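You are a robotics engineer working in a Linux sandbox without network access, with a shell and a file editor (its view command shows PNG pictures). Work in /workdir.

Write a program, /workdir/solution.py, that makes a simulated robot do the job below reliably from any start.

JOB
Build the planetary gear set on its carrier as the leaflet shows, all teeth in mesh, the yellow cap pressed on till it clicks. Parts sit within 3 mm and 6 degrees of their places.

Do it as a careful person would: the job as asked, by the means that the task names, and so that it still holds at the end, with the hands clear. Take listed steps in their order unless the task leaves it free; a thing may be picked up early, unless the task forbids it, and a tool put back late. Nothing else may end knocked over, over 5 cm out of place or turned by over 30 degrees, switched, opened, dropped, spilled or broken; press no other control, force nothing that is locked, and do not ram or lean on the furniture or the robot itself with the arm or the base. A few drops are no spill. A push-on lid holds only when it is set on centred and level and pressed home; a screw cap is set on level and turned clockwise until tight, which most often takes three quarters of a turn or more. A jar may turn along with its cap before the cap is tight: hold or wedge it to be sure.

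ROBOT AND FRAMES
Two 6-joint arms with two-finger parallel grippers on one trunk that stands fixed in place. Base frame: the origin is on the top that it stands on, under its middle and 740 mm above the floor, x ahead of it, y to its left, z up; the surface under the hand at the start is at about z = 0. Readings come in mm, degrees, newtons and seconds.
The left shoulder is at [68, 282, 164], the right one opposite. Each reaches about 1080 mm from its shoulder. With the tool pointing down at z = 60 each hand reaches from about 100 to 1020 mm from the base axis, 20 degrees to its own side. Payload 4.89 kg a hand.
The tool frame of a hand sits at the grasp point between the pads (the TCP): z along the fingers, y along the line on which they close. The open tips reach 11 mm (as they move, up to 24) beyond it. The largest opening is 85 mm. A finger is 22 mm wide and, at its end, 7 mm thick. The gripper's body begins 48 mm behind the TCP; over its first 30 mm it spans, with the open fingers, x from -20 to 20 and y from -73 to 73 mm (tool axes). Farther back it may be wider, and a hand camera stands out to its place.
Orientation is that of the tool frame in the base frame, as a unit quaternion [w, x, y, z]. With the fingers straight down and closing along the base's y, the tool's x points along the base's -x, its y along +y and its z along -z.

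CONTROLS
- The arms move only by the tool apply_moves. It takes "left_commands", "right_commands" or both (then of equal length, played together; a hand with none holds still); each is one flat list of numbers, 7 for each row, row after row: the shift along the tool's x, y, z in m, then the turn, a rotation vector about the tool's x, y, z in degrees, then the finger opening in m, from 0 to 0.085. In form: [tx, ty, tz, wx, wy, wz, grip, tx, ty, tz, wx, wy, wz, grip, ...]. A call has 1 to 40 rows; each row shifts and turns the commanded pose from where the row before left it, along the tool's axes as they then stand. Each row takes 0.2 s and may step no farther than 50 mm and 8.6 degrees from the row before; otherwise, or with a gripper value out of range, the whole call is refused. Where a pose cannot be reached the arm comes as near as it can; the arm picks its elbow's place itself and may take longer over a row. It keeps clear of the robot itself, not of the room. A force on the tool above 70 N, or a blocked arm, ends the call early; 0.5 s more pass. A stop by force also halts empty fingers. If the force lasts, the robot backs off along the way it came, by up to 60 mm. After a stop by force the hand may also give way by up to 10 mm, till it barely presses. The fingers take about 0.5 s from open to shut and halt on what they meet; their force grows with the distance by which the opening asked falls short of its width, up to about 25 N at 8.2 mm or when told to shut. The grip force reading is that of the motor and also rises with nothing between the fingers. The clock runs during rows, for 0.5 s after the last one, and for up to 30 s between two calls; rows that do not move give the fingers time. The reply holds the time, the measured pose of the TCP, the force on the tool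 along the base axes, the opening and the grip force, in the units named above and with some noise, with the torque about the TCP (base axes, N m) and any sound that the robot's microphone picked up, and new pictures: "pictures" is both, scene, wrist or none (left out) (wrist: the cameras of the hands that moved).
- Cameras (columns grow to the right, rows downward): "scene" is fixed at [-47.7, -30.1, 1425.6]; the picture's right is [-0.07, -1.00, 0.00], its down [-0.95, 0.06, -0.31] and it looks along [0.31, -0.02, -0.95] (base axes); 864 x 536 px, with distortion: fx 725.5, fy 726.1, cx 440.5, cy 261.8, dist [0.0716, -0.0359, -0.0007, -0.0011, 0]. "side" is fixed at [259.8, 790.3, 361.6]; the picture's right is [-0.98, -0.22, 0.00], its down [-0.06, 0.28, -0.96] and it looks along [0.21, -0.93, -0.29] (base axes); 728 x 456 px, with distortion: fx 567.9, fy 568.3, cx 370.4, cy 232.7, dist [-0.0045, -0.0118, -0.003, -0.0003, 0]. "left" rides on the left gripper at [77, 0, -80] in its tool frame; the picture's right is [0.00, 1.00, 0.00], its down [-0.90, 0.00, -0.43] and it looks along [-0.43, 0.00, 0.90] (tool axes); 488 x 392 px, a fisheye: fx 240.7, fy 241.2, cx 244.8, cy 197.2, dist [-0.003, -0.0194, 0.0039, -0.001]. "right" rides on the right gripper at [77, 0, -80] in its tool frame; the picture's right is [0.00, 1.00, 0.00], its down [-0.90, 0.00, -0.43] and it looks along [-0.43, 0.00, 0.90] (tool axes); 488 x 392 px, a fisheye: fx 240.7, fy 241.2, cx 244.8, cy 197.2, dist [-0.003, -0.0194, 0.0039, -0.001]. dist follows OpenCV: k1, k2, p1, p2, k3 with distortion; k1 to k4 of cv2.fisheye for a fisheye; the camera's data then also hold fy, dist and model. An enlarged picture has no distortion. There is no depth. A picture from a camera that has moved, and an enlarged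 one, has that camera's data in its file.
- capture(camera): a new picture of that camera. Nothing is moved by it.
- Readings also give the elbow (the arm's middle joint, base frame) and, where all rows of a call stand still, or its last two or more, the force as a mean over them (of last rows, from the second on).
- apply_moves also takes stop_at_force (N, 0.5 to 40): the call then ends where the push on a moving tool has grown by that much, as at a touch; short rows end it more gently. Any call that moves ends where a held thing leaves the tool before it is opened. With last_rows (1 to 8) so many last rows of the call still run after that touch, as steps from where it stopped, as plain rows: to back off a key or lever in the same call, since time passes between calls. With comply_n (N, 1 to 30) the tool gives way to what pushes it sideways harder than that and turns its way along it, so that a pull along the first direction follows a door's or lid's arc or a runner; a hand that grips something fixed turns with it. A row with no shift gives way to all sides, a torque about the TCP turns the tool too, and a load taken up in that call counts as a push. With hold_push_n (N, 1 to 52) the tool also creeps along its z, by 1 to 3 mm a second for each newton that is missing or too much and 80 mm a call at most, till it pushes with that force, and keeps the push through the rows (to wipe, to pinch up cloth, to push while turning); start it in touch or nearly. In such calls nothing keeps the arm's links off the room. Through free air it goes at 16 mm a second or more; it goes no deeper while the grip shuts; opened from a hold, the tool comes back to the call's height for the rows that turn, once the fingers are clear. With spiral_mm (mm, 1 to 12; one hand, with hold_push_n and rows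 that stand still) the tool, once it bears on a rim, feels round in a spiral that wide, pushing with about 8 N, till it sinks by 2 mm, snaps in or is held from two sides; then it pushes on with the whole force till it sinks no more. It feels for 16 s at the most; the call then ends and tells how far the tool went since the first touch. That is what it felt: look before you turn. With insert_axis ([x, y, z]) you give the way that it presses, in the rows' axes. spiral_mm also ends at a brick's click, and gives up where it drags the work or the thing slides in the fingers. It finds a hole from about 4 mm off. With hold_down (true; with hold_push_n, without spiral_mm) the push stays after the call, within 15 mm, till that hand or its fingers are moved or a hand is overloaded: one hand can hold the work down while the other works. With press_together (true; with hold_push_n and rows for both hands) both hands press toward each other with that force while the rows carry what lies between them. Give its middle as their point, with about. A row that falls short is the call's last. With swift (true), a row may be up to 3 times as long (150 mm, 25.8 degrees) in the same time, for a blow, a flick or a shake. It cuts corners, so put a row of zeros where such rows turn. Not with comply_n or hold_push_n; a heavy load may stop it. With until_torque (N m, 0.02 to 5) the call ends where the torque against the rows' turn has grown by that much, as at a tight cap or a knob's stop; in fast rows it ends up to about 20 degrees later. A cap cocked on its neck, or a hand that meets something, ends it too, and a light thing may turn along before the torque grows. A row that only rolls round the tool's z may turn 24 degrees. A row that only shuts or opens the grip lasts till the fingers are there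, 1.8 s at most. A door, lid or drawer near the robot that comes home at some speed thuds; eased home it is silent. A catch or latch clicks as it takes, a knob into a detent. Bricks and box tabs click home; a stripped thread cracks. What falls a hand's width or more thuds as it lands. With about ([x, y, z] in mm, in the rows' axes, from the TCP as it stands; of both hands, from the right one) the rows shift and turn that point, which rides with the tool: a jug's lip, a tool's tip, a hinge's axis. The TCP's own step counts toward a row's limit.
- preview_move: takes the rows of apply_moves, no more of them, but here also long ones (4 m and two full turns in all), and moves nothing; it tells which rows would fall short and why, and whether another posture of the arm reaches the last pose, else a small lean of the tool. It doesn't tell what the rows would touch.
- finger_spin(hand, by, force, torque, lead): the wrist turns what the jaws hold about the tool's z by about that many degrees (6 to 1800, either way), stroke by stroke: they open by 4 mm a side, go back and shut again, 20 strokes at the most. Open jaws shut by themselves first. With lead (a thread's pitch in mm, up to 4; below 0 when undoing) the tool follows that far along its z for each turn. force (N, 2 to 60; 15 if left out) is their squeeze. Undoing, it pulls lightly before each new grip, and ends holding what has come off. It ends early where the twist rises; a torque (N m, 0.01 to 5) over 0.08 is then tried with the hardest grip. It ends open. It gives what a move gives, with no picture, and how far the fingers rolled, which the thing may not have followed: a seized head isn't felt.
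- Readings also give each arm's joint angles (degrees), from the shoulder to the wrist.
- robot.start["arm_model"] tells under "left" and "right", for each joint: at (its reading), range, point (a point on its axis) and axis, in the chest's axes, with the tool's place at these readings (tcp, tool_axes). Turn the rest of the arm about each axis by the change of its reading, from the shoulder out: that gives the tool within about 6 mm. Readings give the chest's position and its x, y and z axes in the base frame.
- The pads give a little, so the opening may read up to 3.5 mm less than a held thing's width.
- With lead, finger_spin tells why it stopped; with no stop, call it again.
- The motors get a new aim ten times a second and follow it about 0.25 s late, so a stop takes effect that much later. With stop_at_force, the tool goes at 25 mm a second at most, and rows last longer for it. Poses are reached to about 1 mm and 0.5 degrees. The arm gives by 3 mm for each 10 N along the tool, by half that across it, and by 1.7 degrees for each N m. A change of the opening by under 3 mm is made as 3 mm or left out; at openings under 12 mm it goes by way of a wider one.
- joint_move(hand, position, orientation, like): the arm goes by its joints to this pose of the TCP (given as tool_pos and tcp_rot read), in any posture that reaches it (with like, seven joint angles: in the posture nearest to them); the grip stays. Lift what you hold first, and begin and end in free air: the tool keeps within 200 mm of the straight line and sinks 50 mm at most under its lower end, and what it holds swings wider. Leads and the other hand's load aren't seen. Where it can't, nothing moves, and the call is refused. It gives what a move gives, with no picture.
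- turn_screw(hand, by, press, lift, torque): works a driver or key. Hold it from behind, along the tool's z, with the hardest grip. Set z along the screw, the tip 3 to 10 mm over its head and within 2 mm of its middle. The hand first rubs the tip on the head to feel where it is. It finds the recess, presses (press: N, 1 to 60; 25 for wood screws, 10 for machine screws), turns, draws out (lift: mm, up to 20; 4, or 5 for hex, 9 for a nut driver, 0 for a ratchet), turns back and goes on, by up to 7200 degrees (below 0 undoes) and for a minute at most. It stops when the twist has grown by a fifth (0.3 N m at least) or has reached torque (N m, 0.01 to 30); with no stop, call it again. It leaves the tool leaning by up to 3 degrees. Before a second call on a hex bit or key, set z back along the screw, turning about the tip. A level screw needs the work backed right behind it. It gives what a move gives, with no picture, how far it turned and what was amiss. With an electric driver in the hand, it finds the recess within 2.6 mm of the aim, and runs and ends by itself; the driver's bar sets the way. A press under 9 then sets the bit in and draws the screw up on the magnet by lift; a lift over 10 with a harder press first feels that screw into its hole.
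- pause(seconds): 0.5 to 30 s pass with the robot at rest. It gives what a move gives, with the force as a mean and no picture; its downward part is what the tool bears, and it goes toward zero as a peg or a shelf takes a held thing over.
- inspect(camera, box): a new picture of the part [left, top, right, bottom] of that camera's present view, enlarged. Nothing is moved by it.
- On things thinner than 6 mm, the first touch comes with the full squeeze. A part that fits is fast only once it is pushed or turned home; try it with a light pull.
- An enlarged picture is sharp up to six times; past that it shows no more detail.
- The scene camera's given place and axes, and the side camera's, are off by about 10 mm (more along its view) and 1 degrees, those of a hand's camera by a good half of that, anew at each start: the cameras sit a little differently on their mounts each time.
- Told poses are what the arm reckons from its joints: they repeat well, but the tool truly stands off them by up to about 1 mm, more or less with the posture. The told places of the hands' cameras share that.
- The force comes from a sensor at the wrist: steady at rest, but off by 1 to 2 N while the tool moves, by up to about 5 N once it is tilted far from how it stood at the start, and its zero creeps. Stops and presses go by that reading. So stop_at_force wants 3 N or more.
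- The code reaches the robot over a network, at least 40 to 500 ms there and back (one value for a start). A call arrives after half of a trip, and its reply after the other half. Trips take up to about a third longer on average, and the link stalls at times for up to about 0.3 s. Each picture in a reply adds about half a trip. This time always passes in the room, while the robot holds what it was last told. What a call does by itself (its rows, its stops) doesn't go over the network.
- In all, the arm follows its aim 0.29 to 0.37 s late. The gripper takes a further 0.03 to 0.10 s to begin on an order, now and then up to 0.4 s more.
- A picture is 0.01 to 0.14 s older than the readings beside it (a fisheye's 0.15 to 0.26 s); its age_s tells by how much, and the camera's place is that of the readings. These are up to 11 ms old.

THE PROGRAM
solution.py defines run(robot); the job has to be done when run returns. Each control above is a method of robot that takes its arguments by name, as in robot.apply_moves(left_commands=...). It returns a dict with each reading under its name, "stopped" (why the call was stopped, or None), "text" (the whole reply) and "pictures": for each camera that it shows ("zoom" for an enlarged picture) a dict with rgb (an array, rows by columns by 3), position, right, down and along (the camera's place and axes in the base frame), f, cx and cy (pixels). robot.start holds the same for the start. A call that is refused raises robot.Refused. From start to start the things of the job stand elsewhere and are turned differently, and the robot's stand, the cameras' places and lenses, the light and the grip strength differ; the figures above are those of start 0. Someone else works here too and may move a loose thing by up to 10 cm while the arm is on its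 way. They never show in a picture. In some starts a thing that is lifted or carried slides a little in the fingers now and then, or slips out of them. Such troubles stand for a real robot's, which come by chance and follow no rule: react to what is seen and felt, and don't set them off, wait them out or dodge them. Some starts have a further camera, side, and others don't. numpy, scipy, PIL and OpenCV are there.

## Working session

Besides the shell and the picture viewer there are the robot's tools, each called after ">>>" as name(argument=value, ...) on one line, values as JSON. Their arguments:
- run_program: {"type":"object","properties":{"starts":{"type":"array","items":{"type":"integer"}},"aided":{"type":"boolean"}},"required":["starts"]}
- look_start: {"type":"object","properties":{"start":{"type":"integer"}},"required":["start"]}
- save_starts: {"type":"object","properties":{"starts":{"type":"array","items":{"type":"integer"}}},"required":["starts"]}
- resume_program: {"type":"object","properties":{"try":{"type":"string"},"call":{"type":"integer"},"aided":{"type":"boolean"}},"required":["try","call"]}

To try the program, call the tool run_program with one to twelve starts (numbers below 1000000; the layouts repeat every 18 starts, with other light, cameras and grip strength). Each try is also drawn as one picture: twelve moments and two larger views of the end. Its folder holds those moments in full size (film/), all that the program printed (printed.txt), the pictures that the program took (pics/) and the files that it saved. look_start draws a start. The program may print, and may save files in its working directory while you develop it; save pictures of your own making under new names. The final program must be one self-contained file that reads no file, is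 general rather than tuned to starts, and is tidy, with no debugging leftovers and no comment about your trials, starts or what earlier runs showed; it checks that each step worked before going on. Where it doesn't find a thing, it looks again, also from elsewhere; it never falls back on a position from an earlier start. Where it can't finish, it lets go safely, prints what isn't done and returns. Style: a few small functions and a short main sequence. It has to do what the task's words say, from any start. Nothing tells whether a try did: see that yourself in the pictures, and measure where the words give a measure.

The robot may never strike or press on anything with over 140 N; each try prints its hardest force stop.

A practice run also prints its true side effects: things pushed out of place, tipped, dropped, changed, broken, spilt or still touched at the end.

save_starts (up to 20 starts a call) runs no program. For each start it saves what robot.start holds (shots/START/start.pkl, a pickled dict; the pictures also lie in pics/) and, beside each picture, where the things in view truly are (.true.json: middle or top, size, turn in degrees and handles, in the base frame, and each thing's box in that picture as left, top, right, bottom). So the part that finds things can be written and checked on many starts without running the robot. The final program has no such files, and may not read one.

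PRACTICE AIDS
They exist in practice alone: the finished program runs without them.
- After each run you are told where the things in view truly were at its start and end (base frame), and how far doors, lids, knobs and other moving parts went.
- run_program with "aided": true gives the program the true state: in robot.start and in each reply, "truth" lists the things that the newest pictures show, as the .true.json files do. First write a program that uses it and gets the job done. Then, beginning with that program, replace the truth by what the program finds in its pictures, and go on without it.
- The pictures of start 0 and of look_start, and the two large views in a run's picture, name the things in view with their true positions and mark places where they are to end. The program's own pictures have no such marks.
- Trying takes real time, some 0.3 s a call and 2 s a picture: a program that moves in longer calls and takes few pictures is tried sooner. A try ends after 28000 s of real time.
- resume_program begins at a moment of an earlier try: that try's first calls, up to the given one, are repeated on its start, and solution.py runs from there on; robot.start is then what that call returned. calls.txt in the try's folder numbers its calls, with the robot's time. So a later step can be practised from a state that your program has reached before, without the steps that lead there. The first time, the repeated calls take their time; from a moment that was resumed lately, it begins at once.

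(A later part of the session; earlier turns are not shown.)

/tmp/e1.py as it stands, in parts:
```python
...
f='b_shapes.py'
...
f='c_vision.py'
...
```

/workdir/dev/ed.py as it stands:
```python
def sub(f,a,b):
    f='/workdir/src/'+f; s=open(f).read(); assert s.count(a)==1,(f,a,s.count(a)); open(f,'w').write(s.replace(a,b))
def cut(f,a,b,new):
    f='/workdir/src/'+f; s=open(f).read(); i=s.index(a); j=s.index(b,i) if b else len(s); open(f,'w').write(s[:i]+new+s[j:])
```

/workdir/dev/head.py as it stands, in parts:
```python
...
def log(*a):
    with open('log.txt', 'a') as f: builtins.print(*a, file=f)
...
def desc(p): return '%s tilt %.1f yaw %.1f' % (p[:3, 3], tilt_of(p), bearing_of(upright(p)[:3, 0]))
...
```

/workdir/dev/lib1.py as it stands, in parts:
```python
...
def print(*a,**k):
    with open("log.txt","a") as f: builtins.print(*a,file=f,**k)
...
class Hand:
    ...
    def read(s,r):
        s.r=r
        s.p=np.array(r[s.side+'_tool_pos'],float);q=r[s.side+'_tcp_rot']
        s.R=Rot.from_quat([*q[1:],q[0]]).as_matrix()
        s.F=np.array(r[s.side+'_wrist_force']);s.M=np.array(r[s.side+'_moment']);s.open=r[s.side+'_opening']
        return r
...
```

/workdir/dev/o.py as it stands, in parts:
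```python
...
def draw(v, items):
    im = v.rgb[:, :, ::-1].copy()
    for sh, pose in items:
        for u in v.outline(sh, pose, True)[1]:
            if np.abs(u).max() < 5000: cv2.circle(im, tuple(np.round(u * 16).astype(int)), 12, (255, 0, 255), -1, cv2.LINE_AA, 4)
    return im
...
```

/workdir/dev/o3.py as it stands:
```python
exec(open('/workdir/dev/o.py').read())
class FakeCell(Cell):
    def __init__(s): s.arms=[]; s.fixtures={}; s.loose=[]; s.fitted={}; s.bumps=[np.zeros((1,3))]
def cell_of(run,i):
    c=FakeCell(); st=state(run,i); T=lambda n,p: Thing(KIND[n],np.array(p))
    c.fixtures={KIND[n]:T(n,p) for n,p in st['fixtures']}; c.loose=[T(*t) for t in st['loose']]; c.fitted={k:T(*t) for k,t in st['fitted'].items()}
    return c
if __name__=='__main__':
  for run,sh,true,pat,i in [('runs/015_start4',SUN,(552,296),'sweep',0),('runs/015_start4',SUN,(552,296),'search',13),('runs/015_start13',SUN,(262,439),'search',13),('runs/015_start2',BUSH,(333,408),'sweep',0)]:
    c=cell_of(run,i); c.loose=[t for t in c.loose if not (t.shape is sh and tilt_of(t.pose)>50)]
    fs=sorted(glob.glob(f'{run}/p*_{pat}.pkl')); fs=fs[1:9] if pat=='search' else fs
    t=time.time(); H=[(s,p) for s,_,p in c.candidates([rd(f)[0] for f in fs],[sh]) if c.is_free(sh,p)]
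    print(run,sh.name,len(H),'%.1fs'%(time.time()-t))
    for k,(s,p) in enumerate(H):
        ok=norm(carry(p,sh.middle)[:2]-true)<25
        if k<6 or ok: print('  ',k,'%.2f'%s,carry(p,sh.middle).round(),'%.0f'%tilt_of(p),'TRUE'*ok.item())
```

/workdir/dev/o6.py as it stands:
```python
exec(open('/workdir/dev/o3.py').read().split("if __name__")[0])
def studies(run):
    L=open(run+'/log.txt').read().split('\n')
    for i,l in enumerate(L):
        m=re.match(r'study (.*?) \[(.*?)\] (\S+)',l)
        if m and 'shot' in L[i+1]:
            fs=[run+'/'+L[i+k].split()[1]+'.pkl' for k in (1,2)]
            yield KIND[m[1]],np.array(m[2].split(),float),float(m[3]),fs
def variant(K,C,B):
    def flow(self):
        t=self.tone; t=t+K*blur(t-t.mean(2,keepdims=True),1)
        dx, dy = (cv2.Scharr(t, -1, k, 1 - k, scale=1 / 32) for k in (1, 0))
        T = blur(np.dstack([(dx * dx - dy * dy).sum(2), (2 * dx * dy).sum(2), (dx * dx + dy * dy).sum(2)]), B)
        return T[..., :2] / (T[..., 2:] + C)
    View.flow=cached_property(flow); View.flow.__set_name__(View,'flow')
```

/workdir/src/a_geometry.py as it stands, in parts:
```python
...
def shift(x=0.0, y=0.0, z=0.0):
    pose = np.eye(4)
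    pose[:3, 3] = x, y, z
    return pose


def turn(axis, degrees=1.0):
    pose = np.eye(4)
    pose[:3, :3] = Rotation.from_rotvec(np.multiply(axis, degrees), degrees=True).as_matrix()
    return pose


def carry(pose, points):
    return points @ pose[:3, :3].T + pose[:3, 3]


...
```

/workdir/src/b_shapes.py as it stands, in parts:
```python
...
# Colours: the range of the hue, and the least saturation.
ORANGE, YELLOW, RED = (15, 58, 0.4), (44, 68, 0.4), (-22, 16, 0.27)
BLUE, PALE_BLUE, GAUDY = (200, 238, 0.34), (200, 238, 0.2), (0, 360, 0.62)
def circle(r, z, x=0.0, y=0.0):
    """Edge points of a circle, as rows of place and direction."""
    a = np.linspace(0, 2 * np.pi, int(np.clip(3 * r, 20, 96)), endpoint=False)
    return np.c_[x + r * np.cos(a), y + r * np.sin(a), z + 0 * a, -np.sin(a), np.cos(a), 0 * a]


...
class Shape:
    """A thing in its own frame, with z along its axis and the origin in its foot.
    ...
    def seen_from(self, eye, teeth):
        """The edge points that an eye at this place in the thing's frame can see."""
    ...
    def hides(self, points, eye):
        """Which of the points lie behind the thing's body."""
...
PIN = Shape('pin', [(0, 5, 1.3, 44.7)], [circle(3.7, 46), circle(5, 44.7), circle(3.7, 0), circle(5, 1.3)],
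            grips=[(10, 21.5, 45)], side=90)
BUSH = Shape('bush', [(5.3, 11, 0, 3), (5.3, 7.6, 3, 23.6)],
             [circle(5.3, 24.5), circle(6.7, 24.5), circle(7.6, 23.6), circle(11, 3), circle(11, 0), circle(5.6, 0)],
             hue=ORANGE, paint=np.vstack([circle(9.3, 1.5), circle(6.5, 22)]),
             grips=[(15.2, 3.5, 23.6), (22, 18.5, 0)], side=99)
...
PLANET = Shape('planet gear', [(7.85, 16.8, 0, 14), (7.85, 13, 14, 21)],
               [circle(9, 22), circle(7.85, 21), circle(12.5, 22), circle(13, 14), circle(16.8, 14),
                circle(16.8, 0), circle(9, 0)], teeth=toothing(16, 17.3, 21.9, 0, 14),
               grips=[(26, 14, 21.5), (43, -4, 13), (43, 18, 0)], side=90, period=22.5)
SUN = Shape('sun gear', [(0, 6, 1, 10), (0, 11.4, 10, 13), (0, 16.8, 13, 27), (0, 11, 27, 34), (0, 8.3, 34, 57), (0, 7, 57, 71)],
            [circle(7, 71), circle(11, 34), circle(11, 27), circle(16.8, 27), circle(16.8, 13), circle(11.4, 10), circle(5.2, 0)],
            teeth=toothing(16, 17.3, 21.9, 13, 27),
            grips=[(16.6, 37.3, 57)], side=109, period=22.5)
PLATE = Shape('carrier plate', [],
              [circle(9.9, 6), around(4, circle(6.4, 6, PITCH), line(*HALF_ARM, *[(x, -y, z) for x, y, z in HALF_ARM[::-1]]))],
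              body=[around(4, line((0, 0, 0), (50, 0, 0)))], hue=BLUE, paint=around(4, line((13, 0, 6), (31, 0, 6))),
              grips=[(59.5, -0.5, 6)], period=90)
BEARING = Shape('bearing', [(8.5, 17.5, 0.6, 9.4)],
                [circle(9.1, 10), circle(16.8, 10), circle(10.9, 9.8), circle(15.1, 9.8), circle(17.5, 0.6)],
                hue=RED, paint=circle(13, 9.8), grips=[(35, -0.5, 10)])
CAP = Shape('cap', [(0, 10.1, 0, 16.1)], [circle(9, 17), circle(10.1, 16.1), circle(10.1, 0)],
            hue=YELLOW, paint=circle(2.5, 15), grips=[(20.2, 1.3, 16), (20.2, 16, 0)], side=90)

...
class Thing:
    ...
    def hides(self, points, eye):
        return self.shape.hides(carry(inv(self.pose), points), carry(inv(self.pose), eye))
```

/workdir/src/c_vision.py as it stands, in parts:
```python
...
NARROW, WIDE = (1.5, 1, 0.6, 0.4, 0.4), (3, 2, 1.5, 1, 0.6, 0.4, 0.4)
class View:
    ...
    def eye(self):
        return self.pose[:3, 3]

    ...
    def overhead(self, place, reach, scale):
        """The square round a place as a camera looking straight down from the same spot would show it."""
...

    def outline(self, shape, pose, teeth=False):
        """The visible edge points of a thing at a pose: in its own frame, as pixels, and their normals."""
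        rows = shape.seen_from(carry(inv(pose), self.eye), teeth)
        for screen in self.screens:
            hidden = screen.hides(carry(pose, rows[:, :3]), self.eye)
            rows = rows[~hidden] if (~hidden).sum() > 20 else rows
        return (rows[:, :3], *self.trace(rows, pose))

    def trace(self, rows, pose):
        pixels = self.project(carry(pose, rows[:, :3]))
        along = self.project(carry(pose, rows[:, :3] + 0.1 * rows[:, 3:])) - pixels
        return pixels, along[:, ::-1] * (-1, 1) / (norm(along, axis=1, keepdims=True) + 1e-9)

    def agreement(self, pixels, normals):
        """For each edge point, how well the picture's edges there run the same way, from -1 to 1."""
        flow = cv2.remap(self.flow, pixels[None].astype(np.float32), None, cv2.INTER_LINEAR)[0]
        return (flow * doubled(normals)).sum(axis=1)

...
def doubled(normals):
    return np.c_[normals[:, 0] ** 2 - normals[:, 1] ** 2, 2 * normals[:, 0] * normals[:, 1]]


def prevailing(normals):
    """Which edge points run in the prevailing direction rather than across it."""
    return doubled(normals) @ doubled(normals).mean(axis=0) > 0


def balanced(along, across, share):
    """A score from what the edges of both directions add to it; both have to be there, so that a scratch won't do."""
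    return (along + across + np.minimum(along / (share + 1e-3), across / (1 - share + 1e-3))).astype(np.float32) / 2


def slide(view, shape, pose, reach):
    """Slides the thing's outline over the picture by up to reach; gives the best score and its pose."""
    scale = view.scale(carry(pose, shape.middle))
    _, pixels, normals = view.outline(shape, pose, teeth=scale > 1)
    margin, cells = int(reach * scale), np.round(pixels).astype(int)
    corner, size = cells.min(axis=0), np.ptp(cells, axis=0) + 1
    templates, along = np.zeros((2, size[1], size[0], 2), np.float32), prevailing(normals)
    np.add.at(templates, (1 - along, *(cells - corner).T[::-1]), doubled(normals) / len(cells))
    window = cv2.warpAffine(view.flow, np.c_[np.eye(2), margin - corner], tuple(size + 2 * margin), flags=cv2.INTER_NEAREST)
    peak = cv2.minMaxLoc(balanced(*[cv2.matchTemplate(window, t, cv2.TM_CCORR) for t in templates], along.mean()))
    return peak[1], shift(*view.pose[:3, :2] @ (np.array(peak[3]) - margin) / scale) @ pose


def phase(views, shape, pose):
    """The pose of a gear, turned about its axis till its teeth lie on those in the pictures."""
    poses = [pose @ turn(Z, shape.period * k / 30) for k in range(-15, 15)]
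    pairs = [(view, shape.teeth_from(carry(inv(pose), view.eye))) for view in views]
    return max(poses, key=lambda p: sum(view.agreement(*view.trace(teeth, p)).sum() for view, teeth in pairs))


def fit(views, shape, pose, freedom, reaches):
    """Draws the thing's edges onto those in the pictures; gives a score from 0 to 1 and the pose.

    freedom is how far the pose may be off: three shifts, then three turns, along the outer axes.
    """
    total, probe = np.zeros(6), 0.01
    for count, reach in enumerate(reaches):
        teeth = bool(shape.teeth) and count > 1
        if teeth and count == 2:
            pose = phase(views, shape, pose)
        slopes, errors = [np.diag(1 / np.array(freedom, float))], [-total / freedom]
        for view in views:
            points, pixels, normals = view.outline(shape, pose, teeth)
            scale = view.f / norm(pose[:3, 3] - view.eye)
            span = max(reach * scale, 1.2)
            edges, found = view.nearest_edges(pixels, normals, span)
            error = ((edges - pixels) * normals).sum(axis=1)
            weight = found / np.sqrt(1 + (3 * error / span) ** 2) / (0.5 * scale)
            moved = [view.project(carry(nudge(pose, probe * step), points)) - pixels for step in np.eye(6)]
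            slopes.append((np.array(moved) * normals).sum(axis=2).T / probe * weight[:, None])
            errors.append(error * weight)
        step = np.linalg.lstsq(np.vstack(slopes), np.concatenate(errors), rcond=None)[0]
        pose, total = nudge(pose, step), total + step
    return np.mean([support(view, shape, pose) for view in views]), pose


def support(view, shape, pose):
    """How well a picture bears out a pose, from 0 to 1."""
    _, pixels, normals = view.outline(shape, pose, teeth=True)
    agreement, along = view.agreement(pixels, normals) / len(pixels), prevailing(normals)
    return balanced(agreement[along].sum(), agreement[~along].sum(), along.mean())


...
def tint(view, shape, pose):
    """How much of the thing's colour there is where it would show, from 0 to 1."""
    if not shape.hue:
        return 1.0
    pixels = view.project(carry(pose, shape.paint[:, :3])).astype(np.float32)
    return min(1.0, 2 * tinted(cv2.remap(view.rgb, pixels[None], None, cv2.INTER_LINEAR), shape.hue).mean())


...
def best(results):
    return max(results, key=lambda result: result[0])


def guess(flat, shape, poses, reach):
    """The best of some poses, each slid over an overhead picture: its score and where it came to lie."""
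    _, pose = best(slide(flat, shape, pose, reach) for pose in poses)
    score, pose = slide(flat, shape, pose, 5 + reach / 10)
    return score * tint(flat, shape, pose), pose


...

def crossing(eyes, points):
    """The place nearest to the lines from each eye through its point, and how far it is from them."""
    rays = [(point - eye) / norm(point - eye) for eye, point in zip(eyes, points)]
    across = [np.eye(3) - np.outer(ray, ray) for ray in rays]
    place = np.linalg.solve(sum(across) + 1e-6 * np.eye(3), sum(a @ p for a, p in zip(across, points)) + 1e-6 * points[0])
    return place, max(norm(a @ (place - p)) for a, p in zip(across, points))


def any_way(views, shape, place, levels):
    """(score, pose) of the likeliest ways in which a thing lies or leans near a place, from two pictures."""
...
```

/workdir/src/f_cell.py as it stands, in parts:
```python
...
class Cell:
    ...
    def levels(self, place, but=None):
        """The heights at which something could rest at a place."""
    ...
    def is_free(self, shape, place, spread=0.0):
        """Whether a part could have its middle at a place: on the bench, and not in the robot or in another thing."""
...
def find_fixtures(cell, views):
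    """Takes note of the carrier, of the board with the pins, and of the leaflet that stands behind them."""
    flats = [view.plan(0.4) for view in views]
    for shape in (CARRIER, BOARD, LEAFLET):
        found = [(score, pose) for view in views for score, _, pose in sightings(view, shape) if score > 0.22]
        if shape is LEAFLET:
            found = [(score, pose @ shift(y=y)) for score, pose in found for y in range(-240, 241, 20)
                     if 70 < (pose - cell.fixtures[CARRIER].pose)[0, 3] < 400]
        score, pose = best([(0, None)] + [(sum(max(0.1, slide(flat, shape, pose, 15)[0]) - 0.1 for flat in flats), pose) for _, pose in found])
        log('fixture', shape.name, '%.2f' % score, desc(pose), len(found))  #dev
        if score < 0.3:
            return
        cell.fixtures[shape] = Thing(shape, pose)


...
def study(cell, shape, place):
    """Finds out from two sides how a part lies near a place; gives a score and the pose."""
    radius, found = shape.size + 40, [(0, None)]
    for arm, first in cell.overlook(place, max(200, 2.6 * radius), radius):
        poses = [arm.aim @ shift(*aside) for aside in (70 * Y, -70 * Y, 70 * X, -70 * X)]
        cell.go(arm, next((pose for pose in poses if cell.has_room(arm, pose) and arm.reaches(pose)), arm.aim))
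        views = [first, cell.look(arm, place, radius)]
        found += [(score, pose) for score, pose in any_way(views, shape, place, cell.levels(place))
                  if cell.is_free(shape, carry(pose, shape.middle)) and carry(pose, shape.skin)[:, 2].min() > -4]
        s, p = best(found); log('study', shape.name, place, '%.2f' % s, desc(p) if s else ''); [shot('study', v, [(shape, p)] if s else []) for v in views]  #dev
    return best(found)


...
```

View /workdir/v/a.png

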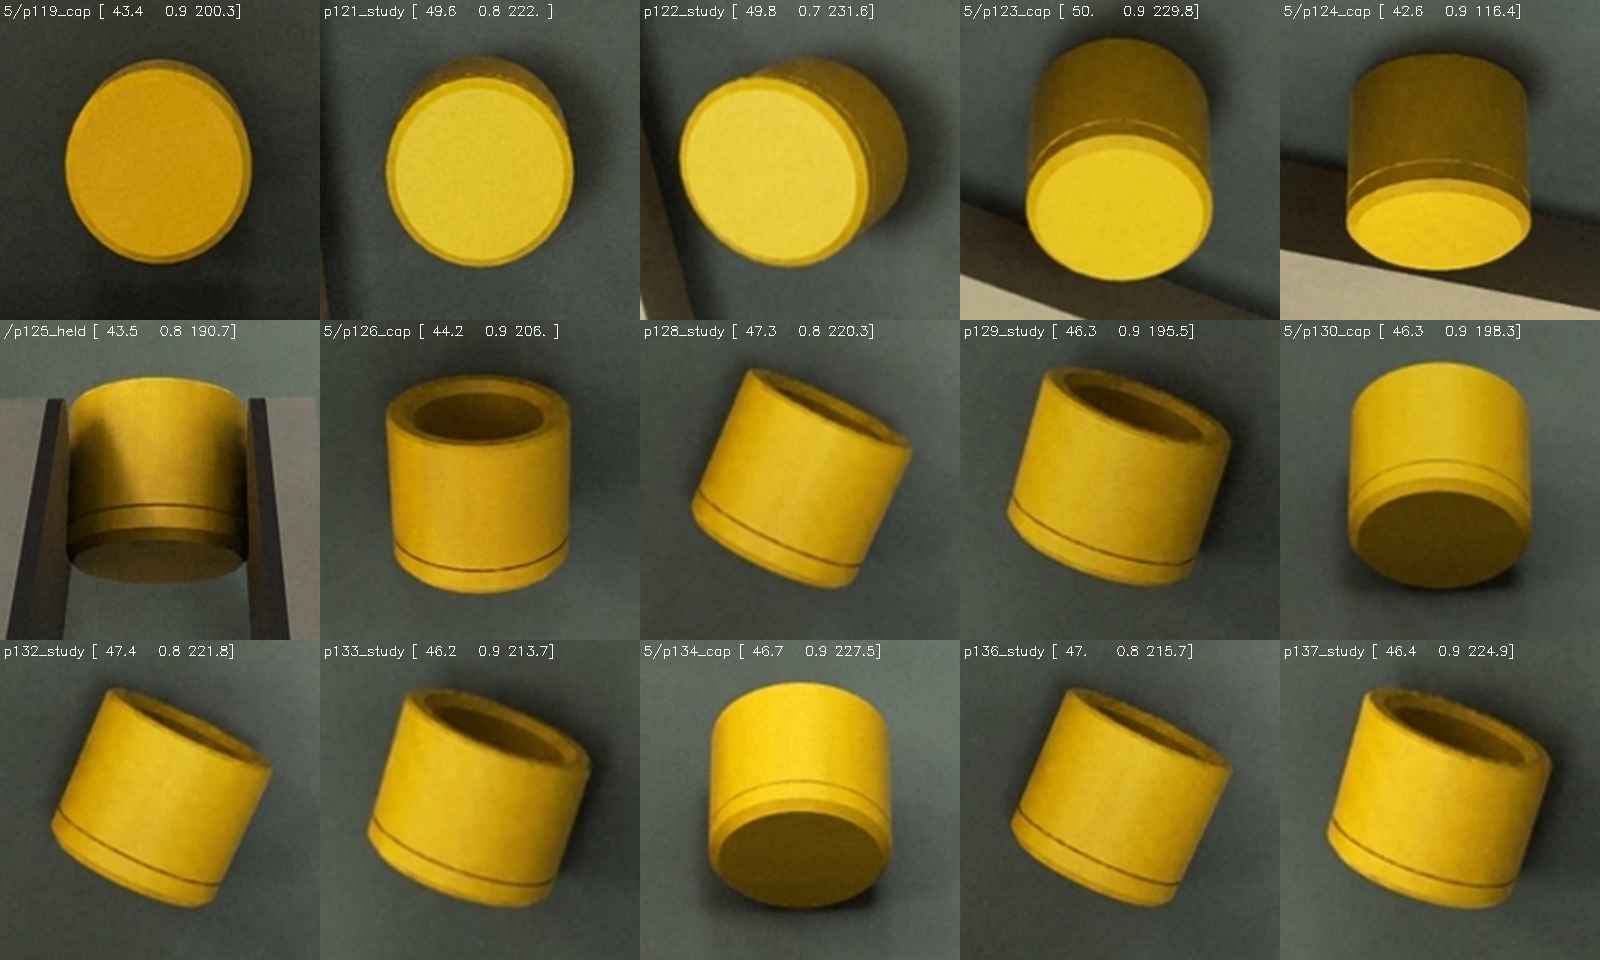

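```bash
cd /workdir && cat > /tmp/e.py <<'E'
exec(open('/workdir/dev/ed.py').read())
sub('b_shapes.py',"(44, 68, 0.4)","(37, 68, 0.45)")
sub('b_shapes.py',"""CAP = Shape('cap', [(0, 10.1, 0, 16.1)], [circle(9, 17), circle(10.1, 16.1), circle(10.1, 0)],
""","""CAP = Shape('cap', [(7.3, 10.1, 0, 14), (0, 10.1, 14, 16.1)],
            [circle(9, 17), circle(10.1, 16.1), circle(10.1, 14), circle(10.1, 0.2), circle(7.3, 0)],
""")
cut('c_vision.py','def slide(','def phase(','''def slide(flats, shape, pose, reach):
    """Slides the thing's outline over overhead pictures by up to reach; gives the best score and its pose."""
    scale = flats[0].scale(carry(pose, shape.middle))
    margin, scores = int(reach * scale), []
    for flat in flats:
        _, pixels, normals = flat.outline(shape, pose, teeth=scale > 1)
        cells, along = np.round(pixels).astype(int), prevailing(normals)
        corner, size = cells.min(axis=0), np.ptp(cells, axis=0) + 1
        templates = np.zeros((2, size[1], size[0], 2), np.float32)
        np.add.at(templates, (1 - along, *(cells - corner).T[::-1]), doubled(normals) / len(cells))
        window = cv2.warpAffine(flat.flow, np.c_[np.eye(2), margin - corner], tuple(size + 2 * margin), flags=cv2.INTER_NEAREST)
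        scores.append(balanced(*[cv2.matchTemplate(window, t, cv2.TM_CCORR) for t in templates], along.mean()))
    _, score, _, peak = cv2.minMaxLoc(np.mean(scores, axis=0))
    return score, shift(*(np.array(peak) - margin) * (1, -1) / scale) @ pose


''')
sub('c_vision.py',"best(slide(flat, shape, pose, reach) for","best(slide([flat], shape, pose, reach) for")
sub('c_vision.py',"score, pose = slide(flat, shape, pose, 5","score, pose = slide([flat], shape, pose, 5")
sub('f_cell.py',"slide(flat, shape, pose, 15)","slide([flat], shape, pose, 15)")
cut('c_vision.py','def crossing(',None,'''def any_way(views, shape, place, levels, is_free):
    """(score, pose) of the likeliest ways in which a thing lies or leans near a place, from two pictures."""
    def narrow(poses, scale, reach, count):
        flats = [view.overhead(place, shape.size + 50, np.clip(scale / shape.size, 0.5, 1.8)) for view in views]
        found = [slide(flats, shape, pose, reach) for pose in poses]
        found = [(score * tint(flats[0], shape, pose), pose) for score, pose in found if is_free(shape, carry(pose, shape.middle))]
        return [pose for _, pose in heapq.nlargest(count, found, key=lambda f: f[0])]

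    poses = []
    for tilt in np.arange(0, 181 if shape in (BUSH, PLANET, SUN, CAP) else 91 if shape in (PIN, BEARING) else 37, 12):
        for yaw in np.linspace(0, 360, int(30 * np.sin(np.radians(tilt))) + 1, endpoint=False):
            for roll in range(0, 90, 8) if shape is PLATE else (0,):
                pose = turn(Z, yaw) @ turn(Y, tilt) @ turn(Z, roll) @ shift(*-shape.middle)
                poses += [shift(*place[:2], level - carry(pose, shape.skin)[:, 2].min()) @ pose for level in levels]
    swings = [shift(*shape.middle) @ turn((x, y, 0)) @ shift(*-shape.middle) for x in (-4, 0, 4) for y in (-4, 0, 4)]
    poses = [shift(z=z) @ pose @ swing for pose in narrow(poses, 28, 35, 20) for swing in swings for z in (-3, 0, 4)]
    found = [fit(views, shape, pose, (5, 5, 5, 10, 10, 10), WIDE) for pose in narrow(poses, 60, 6, 12)]
    return [(score * max(tint(view, shape, pose) for view in views), pose) for score, pose in found]


''')
sub('f_cell.py',"any_way(views, shape, place, cell.levels(place))","any_way(views, shape, place, cell.levels(place), cell.is_free)")
E
python3 /tmp/e.py; cat > dev/o7.py <<'E'
exec(open('/workdir/dev/o6.py').read())
seen=[]
for run in sys.argv[1:]:
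  caps=[np.array(m.split(),float) for m in re.findall(r'adopt cap \S+ \[(.*?)\]',open(run+'/log.txt').read())]
  for sh,place,s0,fs in studies(run):
    if sum(r==run and norm(p-place)<4 for r,p in seen)>1: continue
    seen.append((run,place))
    V=[rd(f)[0] for f in fs]; t=time.time()
    free=lambda shape,p: shape is CAP or all(norm((p-c)[:2])>9 for c in caps)
    R=[(s,p) for s,p in any_way(V,sh,place,[0],free) if carry(p,sh.skin)[:,2].min()>-4]
    s,p=best([(0,np.eye(4))]+R)
    print(fs[0],sh.name,place,'was %.2f now %.2f'%(s0,s),desc(p),'%.1fs'%(time.time()-t),np.round(sorted([s for s,_ in R])[::-1][:6],2),flush=True)
E
(python3 dev/o7.py runs/017_start4 > /tmp/a.txt &  python3 dev/o7.py runs/017_start2 runs/017_start15 runs/016_start16 runs/016_start15 runs/016_start4 > /tmp/b.txt; wait); cat /tmp/b.txt /tmp/a.txt
```

```text
runs/017_start2/p017_study.pkl bush [333.44 407.32  12.  ] was 0.00 now 0.65 [333.96 395.29  11.7 ] tilt 100.1 yaw 90.3 4.5s [0.65 0.62 0.62 0.62 0.62 0.62]
runs/017_start2/p027_study.pkl bush [333.37 408.07  12.  ] was 0.00 now 0.67 [334.07 395.21  11.47] tilt 100.6 yaw 90.3 4.6s [0.67 0.67 0.67 0.65 0.64 0.64]
runs/017_start2/p039_study.pkl bush [157.17 306.46  12.  ] was 0.00 now 0.00 [0. 0. 0.] tilt 0.0 yaw 0.0 4.5s [0. 0. 0. 0. 0. 0.]
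runs/017_start15/p046_study.pkl bush [486.66 370.07  12.  ] was 0.78 now 0.76 [476.43 370.4   10.67] tilt 98.3 yaw -0.3 4.8s [0.76 0.76 0.76 0.76 0.76 0.76]
runs/017_start15/p059_study.pkl ring gear [ 267.25 -409.28    8.5 ] was 0.74 now 0.73 [ 267.67 -408.88   -0.81] tilt 0.3 yaw -2.8 4.4s [0.73 0.73 0.73 0.73 0.73 0.73]
runs/017_start15/p064_study.pkl ring gear [ 279.35 -394.1     8.5 ] was 0.73 now 0.73 [ 279.34 -394.57   -0.86] tilt 0.3 yaw 2.4 4.3s [0.73 0.73 0.73 0.73 0.73 0.73]
runs/017_start15/p121_study.pkl cap [366.31 396.25   8.5 ] was 0.98 now 0.89 [368.85 396.16   0.19] tilt 8.3 yaw 154.7 4.5s [0.89 0.88 0.86 0.86 0.86 0.86]
runs/017_start15/p128_study.pkl cap [227.43  57.9    8.5 ] was 0.84 now 0.75 [228.72  65.88  10.  ] tilt 91.0 yaw -89.7 4.5s [0.75 0.75 0.74 0.67 0.56 0.55]
runs/017_start15/p132_study.pkl cap [227.91  57.87   8.5 ] was 0.84 now 0.72 [228.74  66.12  10.21] tilt 90.7 yaw -89.9 4.4s [0.72 0.72 0.72 0.56 0.56 0.56]
runs/016_start16/p052_study.pkl ring gear [ 242.7  -363.22    8.5 ] was 0.69 now 0.70 [ 243.19 -363.2    -0.59] tilt 0.4 yaw 1.4 4.2s [0.7  0.7  0.68 0.68 0.68 0.68]
runs/016_start16/p091_study.pkl bearing [250.16 263.67   5.  ] was 0.87 now 0.89 [252.73 264.88   7.11] tilt 25.3 yaw -167.3 3.9s [0.89 0.89 0.89 0.89 0.89 0.89]
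runs/016_start15/p046_study.pkl bush [486.88 370.55  12.  ] was 0.61 now 0.75 [476.35 370.72  11.24] tilt 98.1 yaw -0.1 4.3s [0.75 0.75 0.75 0.75 0.75 0.75]
runs/016_start15/p049_study.pkl bush [486.56 370.91  12.  ] was 0.60 now 0.75 [476.22 370.81  11.33] tilt 98.6 yaw -0.3 4.5s [0.75 0.75 0.75 0.75 0.75 0.75]
runs/016_start4/p017_study.pkl sun gear [ 379.88 -387.58   12.  ] was 0.11 now 0.09 [ 363.29 -388.14   10.06] tilt 52.5 yaw -31.0 5.5s [0.09 0.09 0.08 0.08 0.08 0.03]
runs/016_start4/p019_study.pkl sun gear [526.14 304.87  12.  ] was 0.09 now 0.40 [517.4  294.13  29.58] tilt 109.2 yaw 16.2 5.5s [0.4  0.39 0.38 0.37 0.37 0.37]
runs/016_start4/p021_study.pkl sun gear [545.57 286.41  12.  ] was 0.09 now 0.42 [517.27 293.89  29.65] tilt 109.2 yaw 16.6 5.5s [0.42 0.41 0.41 0.4  0.4  0.4 ]
runs/016_start4/p023_study.pkl sun gear [ 389.37 -304.02   12.  ] was 0.11 now 0.06 [ 373.88 -320.81    5.99] tilt 30.5 yaw -83.0 5.4s [0.06 0.05 0.05 0.05 0.05 0.04]
runs/016_start4/p025_study.pkl sun gear [ 456.11 -354.78   12.  ] was 0.14 now 0.07 [ 467.41 -338.26    8.49] tilt 41.9 yaw -107.0 5.2s [0.07 0.07 0.07 0.07 0.06 0.06]
runs/016_start4/p035_study.pkl sun gear [ 378.49 -387.29   12.  ] was 0.12 now 0.09 [ 363.61 -388.41    8.64] tilt 51.7 yaw -29.9 5.3s [0.09 0.09 0.09 0.08 0.08 0.07]
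runs/016_start4/p037_study.pkl sun gear [525.89 304.42  12.  ] was 0.11 now 0.39 [517.23 294.21  30.11] tilt 109.1 yaw 16.6 5.3s [0.39 0.39 0.39 0.39 0.37 0.36]
runs/016_start4/p039_study.pkl sun gear [547.26 289.85  12.  ] was 0.08 now 0.40 [517.32 293.72  29.35] tilt 109.1 yaw 16.6 5.5s [0.4  0.4  0.4  0.4  0.38 0.38]
runs/016_start4/p041_study.pkl sun gear [ 434.83 -163.86   12.  ] was 0.07 now 0.15 [ 470.17 -146.35    0.32] tilt 19.2 yaw -142.4 5.2s [0.15 0.15 0.14 0.14 0.13 0.13]
runs/016_start4/p043_study.pkl sun gear [ 81.58 197.17  12.  ] was 0.00 now 0.01 [123.54 191.05   4.57] tilt 20.8 yaw -111.2 5.3s [0.01 0.01 0.01 0.01 0.01 0.01]
runs/016_start4/p053_study.pkl sun gear [527.29 280.    12.  ] was 0.10 now 0.39 [517.41 293.65  28.78] tilt 108.8 yaw 16.5 5.0s [0.39 0.39 0.39 0.39 0.39 0.38]
runs/016_start4/p055_study.pkl sun gear [335.05  50.38  12.  ] was 0.21 now 0.16 [312.87  55.47  37.03] tilt 116.3 yaw 11.8 5.0s [0.16 0.15 0.15 0.15 0.14 0.14]
runs/016_start4/p057_study.pkl sun gear [ 379.71 -310.58   12.  ] was 0.07 now 0.07 [ 374.22 -322.62    6.31] tilt 29.2 yaw -80.9 4.9s [0.07 0.07 0.06 0.06 0.05 0.05]
runs/016_start4/p059_study.pkl sun gear [182.63 694.14  12.  ] was 0.02 now 0.09 [121.16 718.11  30.34] tilt 112.6 yaw -22.9 5.1s [0.09 0.08 0.08 0.08 0.08 0.08]
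runs/017_start4/p017_study.pkl sun gear [ 380.9  -388.42   12.  ] was 0.08 now 0.11 [ 358.26 -389.94    6.13] tilt 55.0 yaw -31.3 5.3s [0.11 0.1  0.09 0.09 0.08 0.08]
runs/017_start4/p019_study.pkl sun gear [526.21 305.26  12.  ] was 0.40 now 0.38 [517.23 294.07  29.17] tilt 108.7 yaw -5.0 5.4s [0.38 0.38 0.38 0.38 0.36 0.36]
runs/017_start4/p021_study.pkl sun gear [ 387.82 -305.49   12.  ] was 0.09 now 0.07 [ 391.38 -301.84    0.68] tilt 20.7 yaw 82.2 5.5s [0.07 0.07 0.07 0.06 0.06 0.06]
runs/017_start4/p023_study.pkl sun gear [ 457.8  -354.32   12.  ] was 0.14 now 0.09 [ 471.01 -342.02    3.01] tilt 43.6 yaw -111.6 5.7s [0.09 0.09 0.08 0.08 0.08 0.08]
runs/017_start4/p025_study.pkl sun gear [ 81.98 195.25  12.  ] was 0.01 now 0.01 [120.76 177.67  30.88] tilt 97.4 yaw -166.1 5.4s [0.01 0.01 0.01 0.01 0.01 0.01]
runs/017_start4/p099_study.pkl sun gear [535.85 297.55  12.  ] was 0.13 now 0.39 [517.15 294.06  29.42] tilt 109.1 yaw 17.1 5.4s [0.39 0.39 0.39 0.38 0.37 0.36]
runs/017_start4/p101_study.pkl sun gear [595.35 130.56  12.  ] was 0.00 now 0.19 [629.69 153.92  18.72] tilt 89.8 yaw -82.1 5.3s [0.19 0.19 0.19 0.16 0.15 0.15]
runs/017_start4/p103_study.pkl sun gear [593.43  91.21  12.  ] was 0.00 now 0.09 [618.45 132.77   4.5 ] tilt 18.3 yaw -103.2 5.1s [0.09 0.08 0.08 0.08 0.08 0.08]
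runs/017_start4/p105_study.pkl sun gear [479.23 247.65  12.  ] was 0.03 now 0.06 [461.54 235.53  12.35] tilt 66.8 yaw 108.8 5.2s [0.06 0.04 0.04 0.04 0.03 0.02]
runs/017_start4/p107_study.pkl sun gear [598.23 160.31  12.  ] was 0.00 now 0.14 [615.59 157.12  -0.44] tilt 29.0 yaw -19.3 5.3s [0.14 0.14 0.13 0.13 0.12 0.11]
runs/017_start4/p117_study.pkl sun gear [ 377.62 -388.34   12.  ] was 0.07 now 0.10 [ 360.82 -388.31   10.19] tilt 56.6 yaw -27.6 5.4s [0.1  0.1  0.09 0.09 0.09 0.08]
runs/017_start4/p119_study.pkl sun gear [441.66  11.57  35.5 ] was 0.00 now 0.80 [409.37  -9.1   -0.96] tilt 16.9 yaw 60.2 5.7s [0.8  0.76]
runs/017_start4/p121_study.pkl sun gear [525.93 304.45  12.  ] was 0.38 now 0.37 [517.18 294.14  29.21] tilt 109.2 yaw 16.6 5.4s [0.37 0.37 0.36 0.35 0.35 0.35]
runs/017_start4/p123_study.pkl sun gear [404.4   -8.39  83.5 ] was 0.00 now 0.88 [383.15 -37.32  -1.44] tilt 0.9 yaw -9.7 5.6s [0.88 0.87 0.86 0.86 0.82 0.66]
runs/017_start4/p125_study.pkl sun gear [565.75 694.91  12.  ] was 0.00 now 0.05 [604.34 712.97  -1.95] tilt 19.0 yaw 137.6 5.3s [0.05 0.05 0.05 0.04 0.04 0.04]
runs/017_start4/p128_study.pkl sun gear [550.53 297.31  12.  ] was 0.43 now 0.41 [517.28 293.9   29.1 ] tilt 109.1 yaw 16.6 5.3s [0.41 0.41 0.41 0.41 0.39 0.39]
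runs/017_start4/p130_study.pkl sun gear [595.7  132.39  12.  ] was 0.00 now 0.15 [615.11 151.3    1.24] tilt 27.8 yaw 0.6 5.3s [0.15 0.14 0.13 0.13 0.13 0.12]
runs/017_start4/p132_study.pkl sun gear [594.74  94.    12.  ] was 0.00 now 0.10 [648.46 103.34  55.87] tilt 139.8 yaw -135.8 5.5s [0.1  0.09 0.09 0.09 0.09 0.08]
runs/017_start4/p134_study.pkl sun gear [478.6  247.57  12.  ] was 0.04 now 0.05 [458.34 243.24   7.55] tilt 54.2 yaw 123.2 5.5s [0.05 0.05 0.05 0.05 0.04 0.04]
runs/017_start4/p136_study.pkl sun gear [453.64 365.64  12.  ] was 0.11 now 0.19 [474.91 360.18  23.75] tilt 104.4 yaw -177.5 5.4s [0.19 0.19 0.18 0.18 0.18 0.16]
runs/017_start4/p146_study.pkl sun gear [ 388.95 -305.56   12.  ] was 0.09 now 0.06 [ 372.94 -321.35    6.51] tilt 30.8 yaw -82.4 5.2s [0.06 0.06 0.05 0.05 0.05 0.04]
runs/017_start4/p148_study.pkl sun gear [ 457.74 -354.15   12.  ] was 0.13 now 0.10 [ 469.06 -338.41    8.66] tilt 45.6 yaw -111.3 4.9s [0.1  0.09 0.09 0.08 0.08 0.07]
runs/017_start4/p150_study.pkl sun gear [349.64 -18.38  94.5 ] was 0.00 now 0.88 [355.61   6.36  -2.13] tilt 12.6 yaw -143.7 4.8s [0.88 0.87 0.87 0.87 0.87 0.86]
runs/017_start4/p152_study.pkl sun gear [399.64 138.49  12.  ] was 0.11 now 0.09 [399.56 131.23  27.92] tilt 100.9 yaw 176.0 5.0s [0.09 0.09 0.09 0.09 0.09 0.08]
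runs/017_start4/p154_study.pkl sun gear [360.19 -53.54  95.5 ] was 0.00 now 0.36 [384.1  -39.56  67.34] tilt 171.8 yaw -84.1 4.8s [0.36 0.35 0.34 0.32]
runs/017_start4/p157_study.pkl sun gear [597.77 166.27  12.  ] was 0.00 now 0.13 [614.77 161.03   1.99] tilt 31.3 yaw -17.8 5.1s [0.13 0.13 0.12 0.12 0.12 0.1 ]
runs/017_start4/p161_study.pkl sun gear [595.85 134.6   12.  ] was 0.00 now 0.15 [614.59 151.49   2.89] tilt 27.9 yaw 1.3 4.9s [0.15 0.14 0.14 0.14 0.13 0.12]
runs/017_start4/p163_study.pkl sun gear [452.85 364.94  12.  ] was 0.10 now 0.18 [474.92 359.74  24.5 ] tilt 105.0 yaw -179.9 4.8s [0.18 0.17 0.17 0.16 0.15 0.14]
runs/017_start4/p173_study.pkl sun gear [357.82  12.09  35.5 ] was 0.00 now 0.68 [372.1   37.98  -2.54] tilt 10.0 yaw 61.4 5.1s [0.68 0.51]
runs/017_start4/p175_study.pkl sun gear [400.25 -31.67  35.5 ] was 0.00 now 0.81 [390.74 -51.01  -2.5 ] tilt 11.9 yaw 95.6 5.3s [0.81]
runs/017_start4/p177_study.pkl sun gear [322.41 -13.61  94.5 ] was 0.00 now 0.38 [341.43  -4.29   7.44] tilt 7.7 yaw 52.5 4.5s [0.38 0.36 0.34]
runs/017_start4/p179_study.pkl sun gear [ 81.82 197.1   12.  ] was 0.01 now 0.01 [119.14 224.07  25.96] tilt 91.7 yaw -85.0 4.9s [0.01 0.01 0.01 0.01 0.01 0.01]
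runs/017_start4/p181_study.pkl sun gear [442.02  12.09  35.5 ] was 0.00 now 0.79 [412.63 -13.79  -2.4 ] tilt 17.8 yaw 50.7 5.3s [0.79 0.77 0.77]
runs/017_start4/p191_study.pkl sun gear [180.42 695.08  12.  ] was 0.00 now 0.08 [120.44 718.68  35.66] tilt 114.9 yaw -5.5 5.0s [0.08 0.08 0.08 0.07 0.07 0.07]
runs/017_start4/p193_study.pkl sun gear [529.89 280.47  12.  ] was 0.10 now 0.40 [517.18 294.    29.02] tilt 109.1 yaw 16.7 5.0s [0.4 0.4 0.4 0.4 0.4 0.4]
runs/017_start4/p195_study.pkl sun gear [199.85 231.75  12.  ] was 0.08 now 0.13 [207.99 173.15   1.25] tilt 28.7 yaw 75.0 5.2s [0.13 0.13 0.12 0.12 0.12 0.12]
runs/017_start4/p197_study.pkl sun gear [ 65.08 -30.27  12.  ] was 0.06 now 0.11 [ 41.76 -50.41  23.09] tilt 100.2 yaw 84.5 4.9s [0.11 0.1  0.1  0.1  0.09 0.09]
```

```bash
cd /workdir && cat > /tmp/e.py <<'E'
exec(open('/workdir/dev/ed.py').read())
cut('c_vision.py','    def outline(','    def trace(','''    def outline(self, shape, pose, teeth=False):
        """The visible edge points of a thing at a pose: in its own frame, as pixels, their normals, and what each counts."""
        rows = whole = shape.seen_from(carry(inv(pose), self.eye), teeth)
        for screen in self.screens:
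            hidden = screen.hides(carry(pose, rows[:, :3]), self.eye)
            rows = rows[~hidden] if (~hidden).sum() > 20 else rows
        return (rows[:, :3], *self.trace(rows, pose), 1 / max(len(rows), len(whole) / 3))

''')
sub('c_vision.py',"_, pixels, normals = flat.outline(shape, pose, teeth=scale > 1)","_, pixels, normals, weight = flat.outline(shape, pose, teeth=scale > 1)")
sub('c_vision.py',"doubled(normals) / len(cells))","weight * doubled(normals))")
sub('c_vision.py',"points, pixels, normals = view.outline(shape, pose, teeth)","points, pixels, normals, _ = view.outline(shape, pose, teeth)")
sub('c_vision.py',"_, pixels, normals = view.outline(shape, pose, teeth=True)","_, pixels, normals, weight = view.outline(shape, pose, teeth=True)")
sub('c_vision.py',"view.agreement(pixels, normals) / len(pixels), prev","weight * view.agreement(pixels, normals), prev")
E
python3 /tmp/e.py; cat > dev/o8.py <<'E'
exec(open('/workdir/dev/o6.py').read())
V=[rd(f'runs/017_start15/p{k}_study.pkl')[0] for k in (121,122)]
s,p=fit(V,CAP,shift(366.5,396.5,0),(5,5,5,10,10,10),WIDE); print(s,desc(p))
R=any_way(V,CAP,np.array([366.3,396.2,8.5]),[0],lambda *a:True)
for s,q in R: print('%.2f'%s,desc(q))
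q=best(R)[1]
cv2.imwrite('v/a.png',np.hstack([cv2.resize(draw(v,[(CAP,x)])[200:420,250:470],(440,440)) for x in (p,q) for v in V]))
# visible shares
for run in ('runs/015_start0','runs/015_start9'):
  D={}
  for f in sorted(glob.glob(run+'/p*.pkl')):
    if 'sweep' in f or 'search' in f: continue
    v,it=rd(f)
    for sh,pose in it:
        o=v.outline(sh,pose,True); D.setdefault((f.split('_')[-1] if 'held' in f or 'seat' in f else 'seen',sh.name),[]).append(len(o[0])*o[3])
  print({k:round(min(x),2) for k,x in D.items() if min(x)<1})
E
python3 dev/o8.py
```

```text
0.85942614 [366.7  396.61  -0.3 ] tilt 0.5 yaw 0.0
0.85 [368.37 396.59   0.12] tilt 6.3 yaw 154.7
0.85 [368.38 396.24  -0.04] tilt 6.4 yaw 154.6
0.85 [368.46 396.38   0.19] tilt 6.6 yaw -154.8
0.86 [368.52 396.44   0.07] tilt 6.7 yaw -154.7
0.89 [368.88 396.21   0.19] tilt 8.3 yaw 154.7
0.88 [369.02 396.18  -0.13] tilt 8.9 yaw 154.7
0.86 [366.71 396.62  -0.3 ] tilt 0.5 yaw 0.1
0.86 [366.78 396.68  -0.35] tilt 0.7 yaw -102.8
0.86 [366.7  396.61  -0.32] tilt 0.5 yaw 0.1
0.85 [366.79 396.7   -0.32] tilt 0.8 yaw -102.8
0.86 [366.76 396.67  -0.33] tilt 0.7 yaw -51.8
0.85 [366.75 396.64  -0.38] tilt 0.6 yaw -102.4
{('seen', 'pin'): 1.0, ('held.pkl', 'pin'): 1.0, ('seat.pkl', 'bush'): 1.0, ('seen', 'ring gear'): 1.0, ('held.pkl', 'planet gear'): 1.0, ('seat.pkl', 'planet gear'): 1.0}
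{('seen', 'pin'): 1.0, ('seat.pkl', 'bush'): 1.0, ('seen', 'ring gear'): 1.0, ('seat.pkl', 'ring gear'): 1.0}
```

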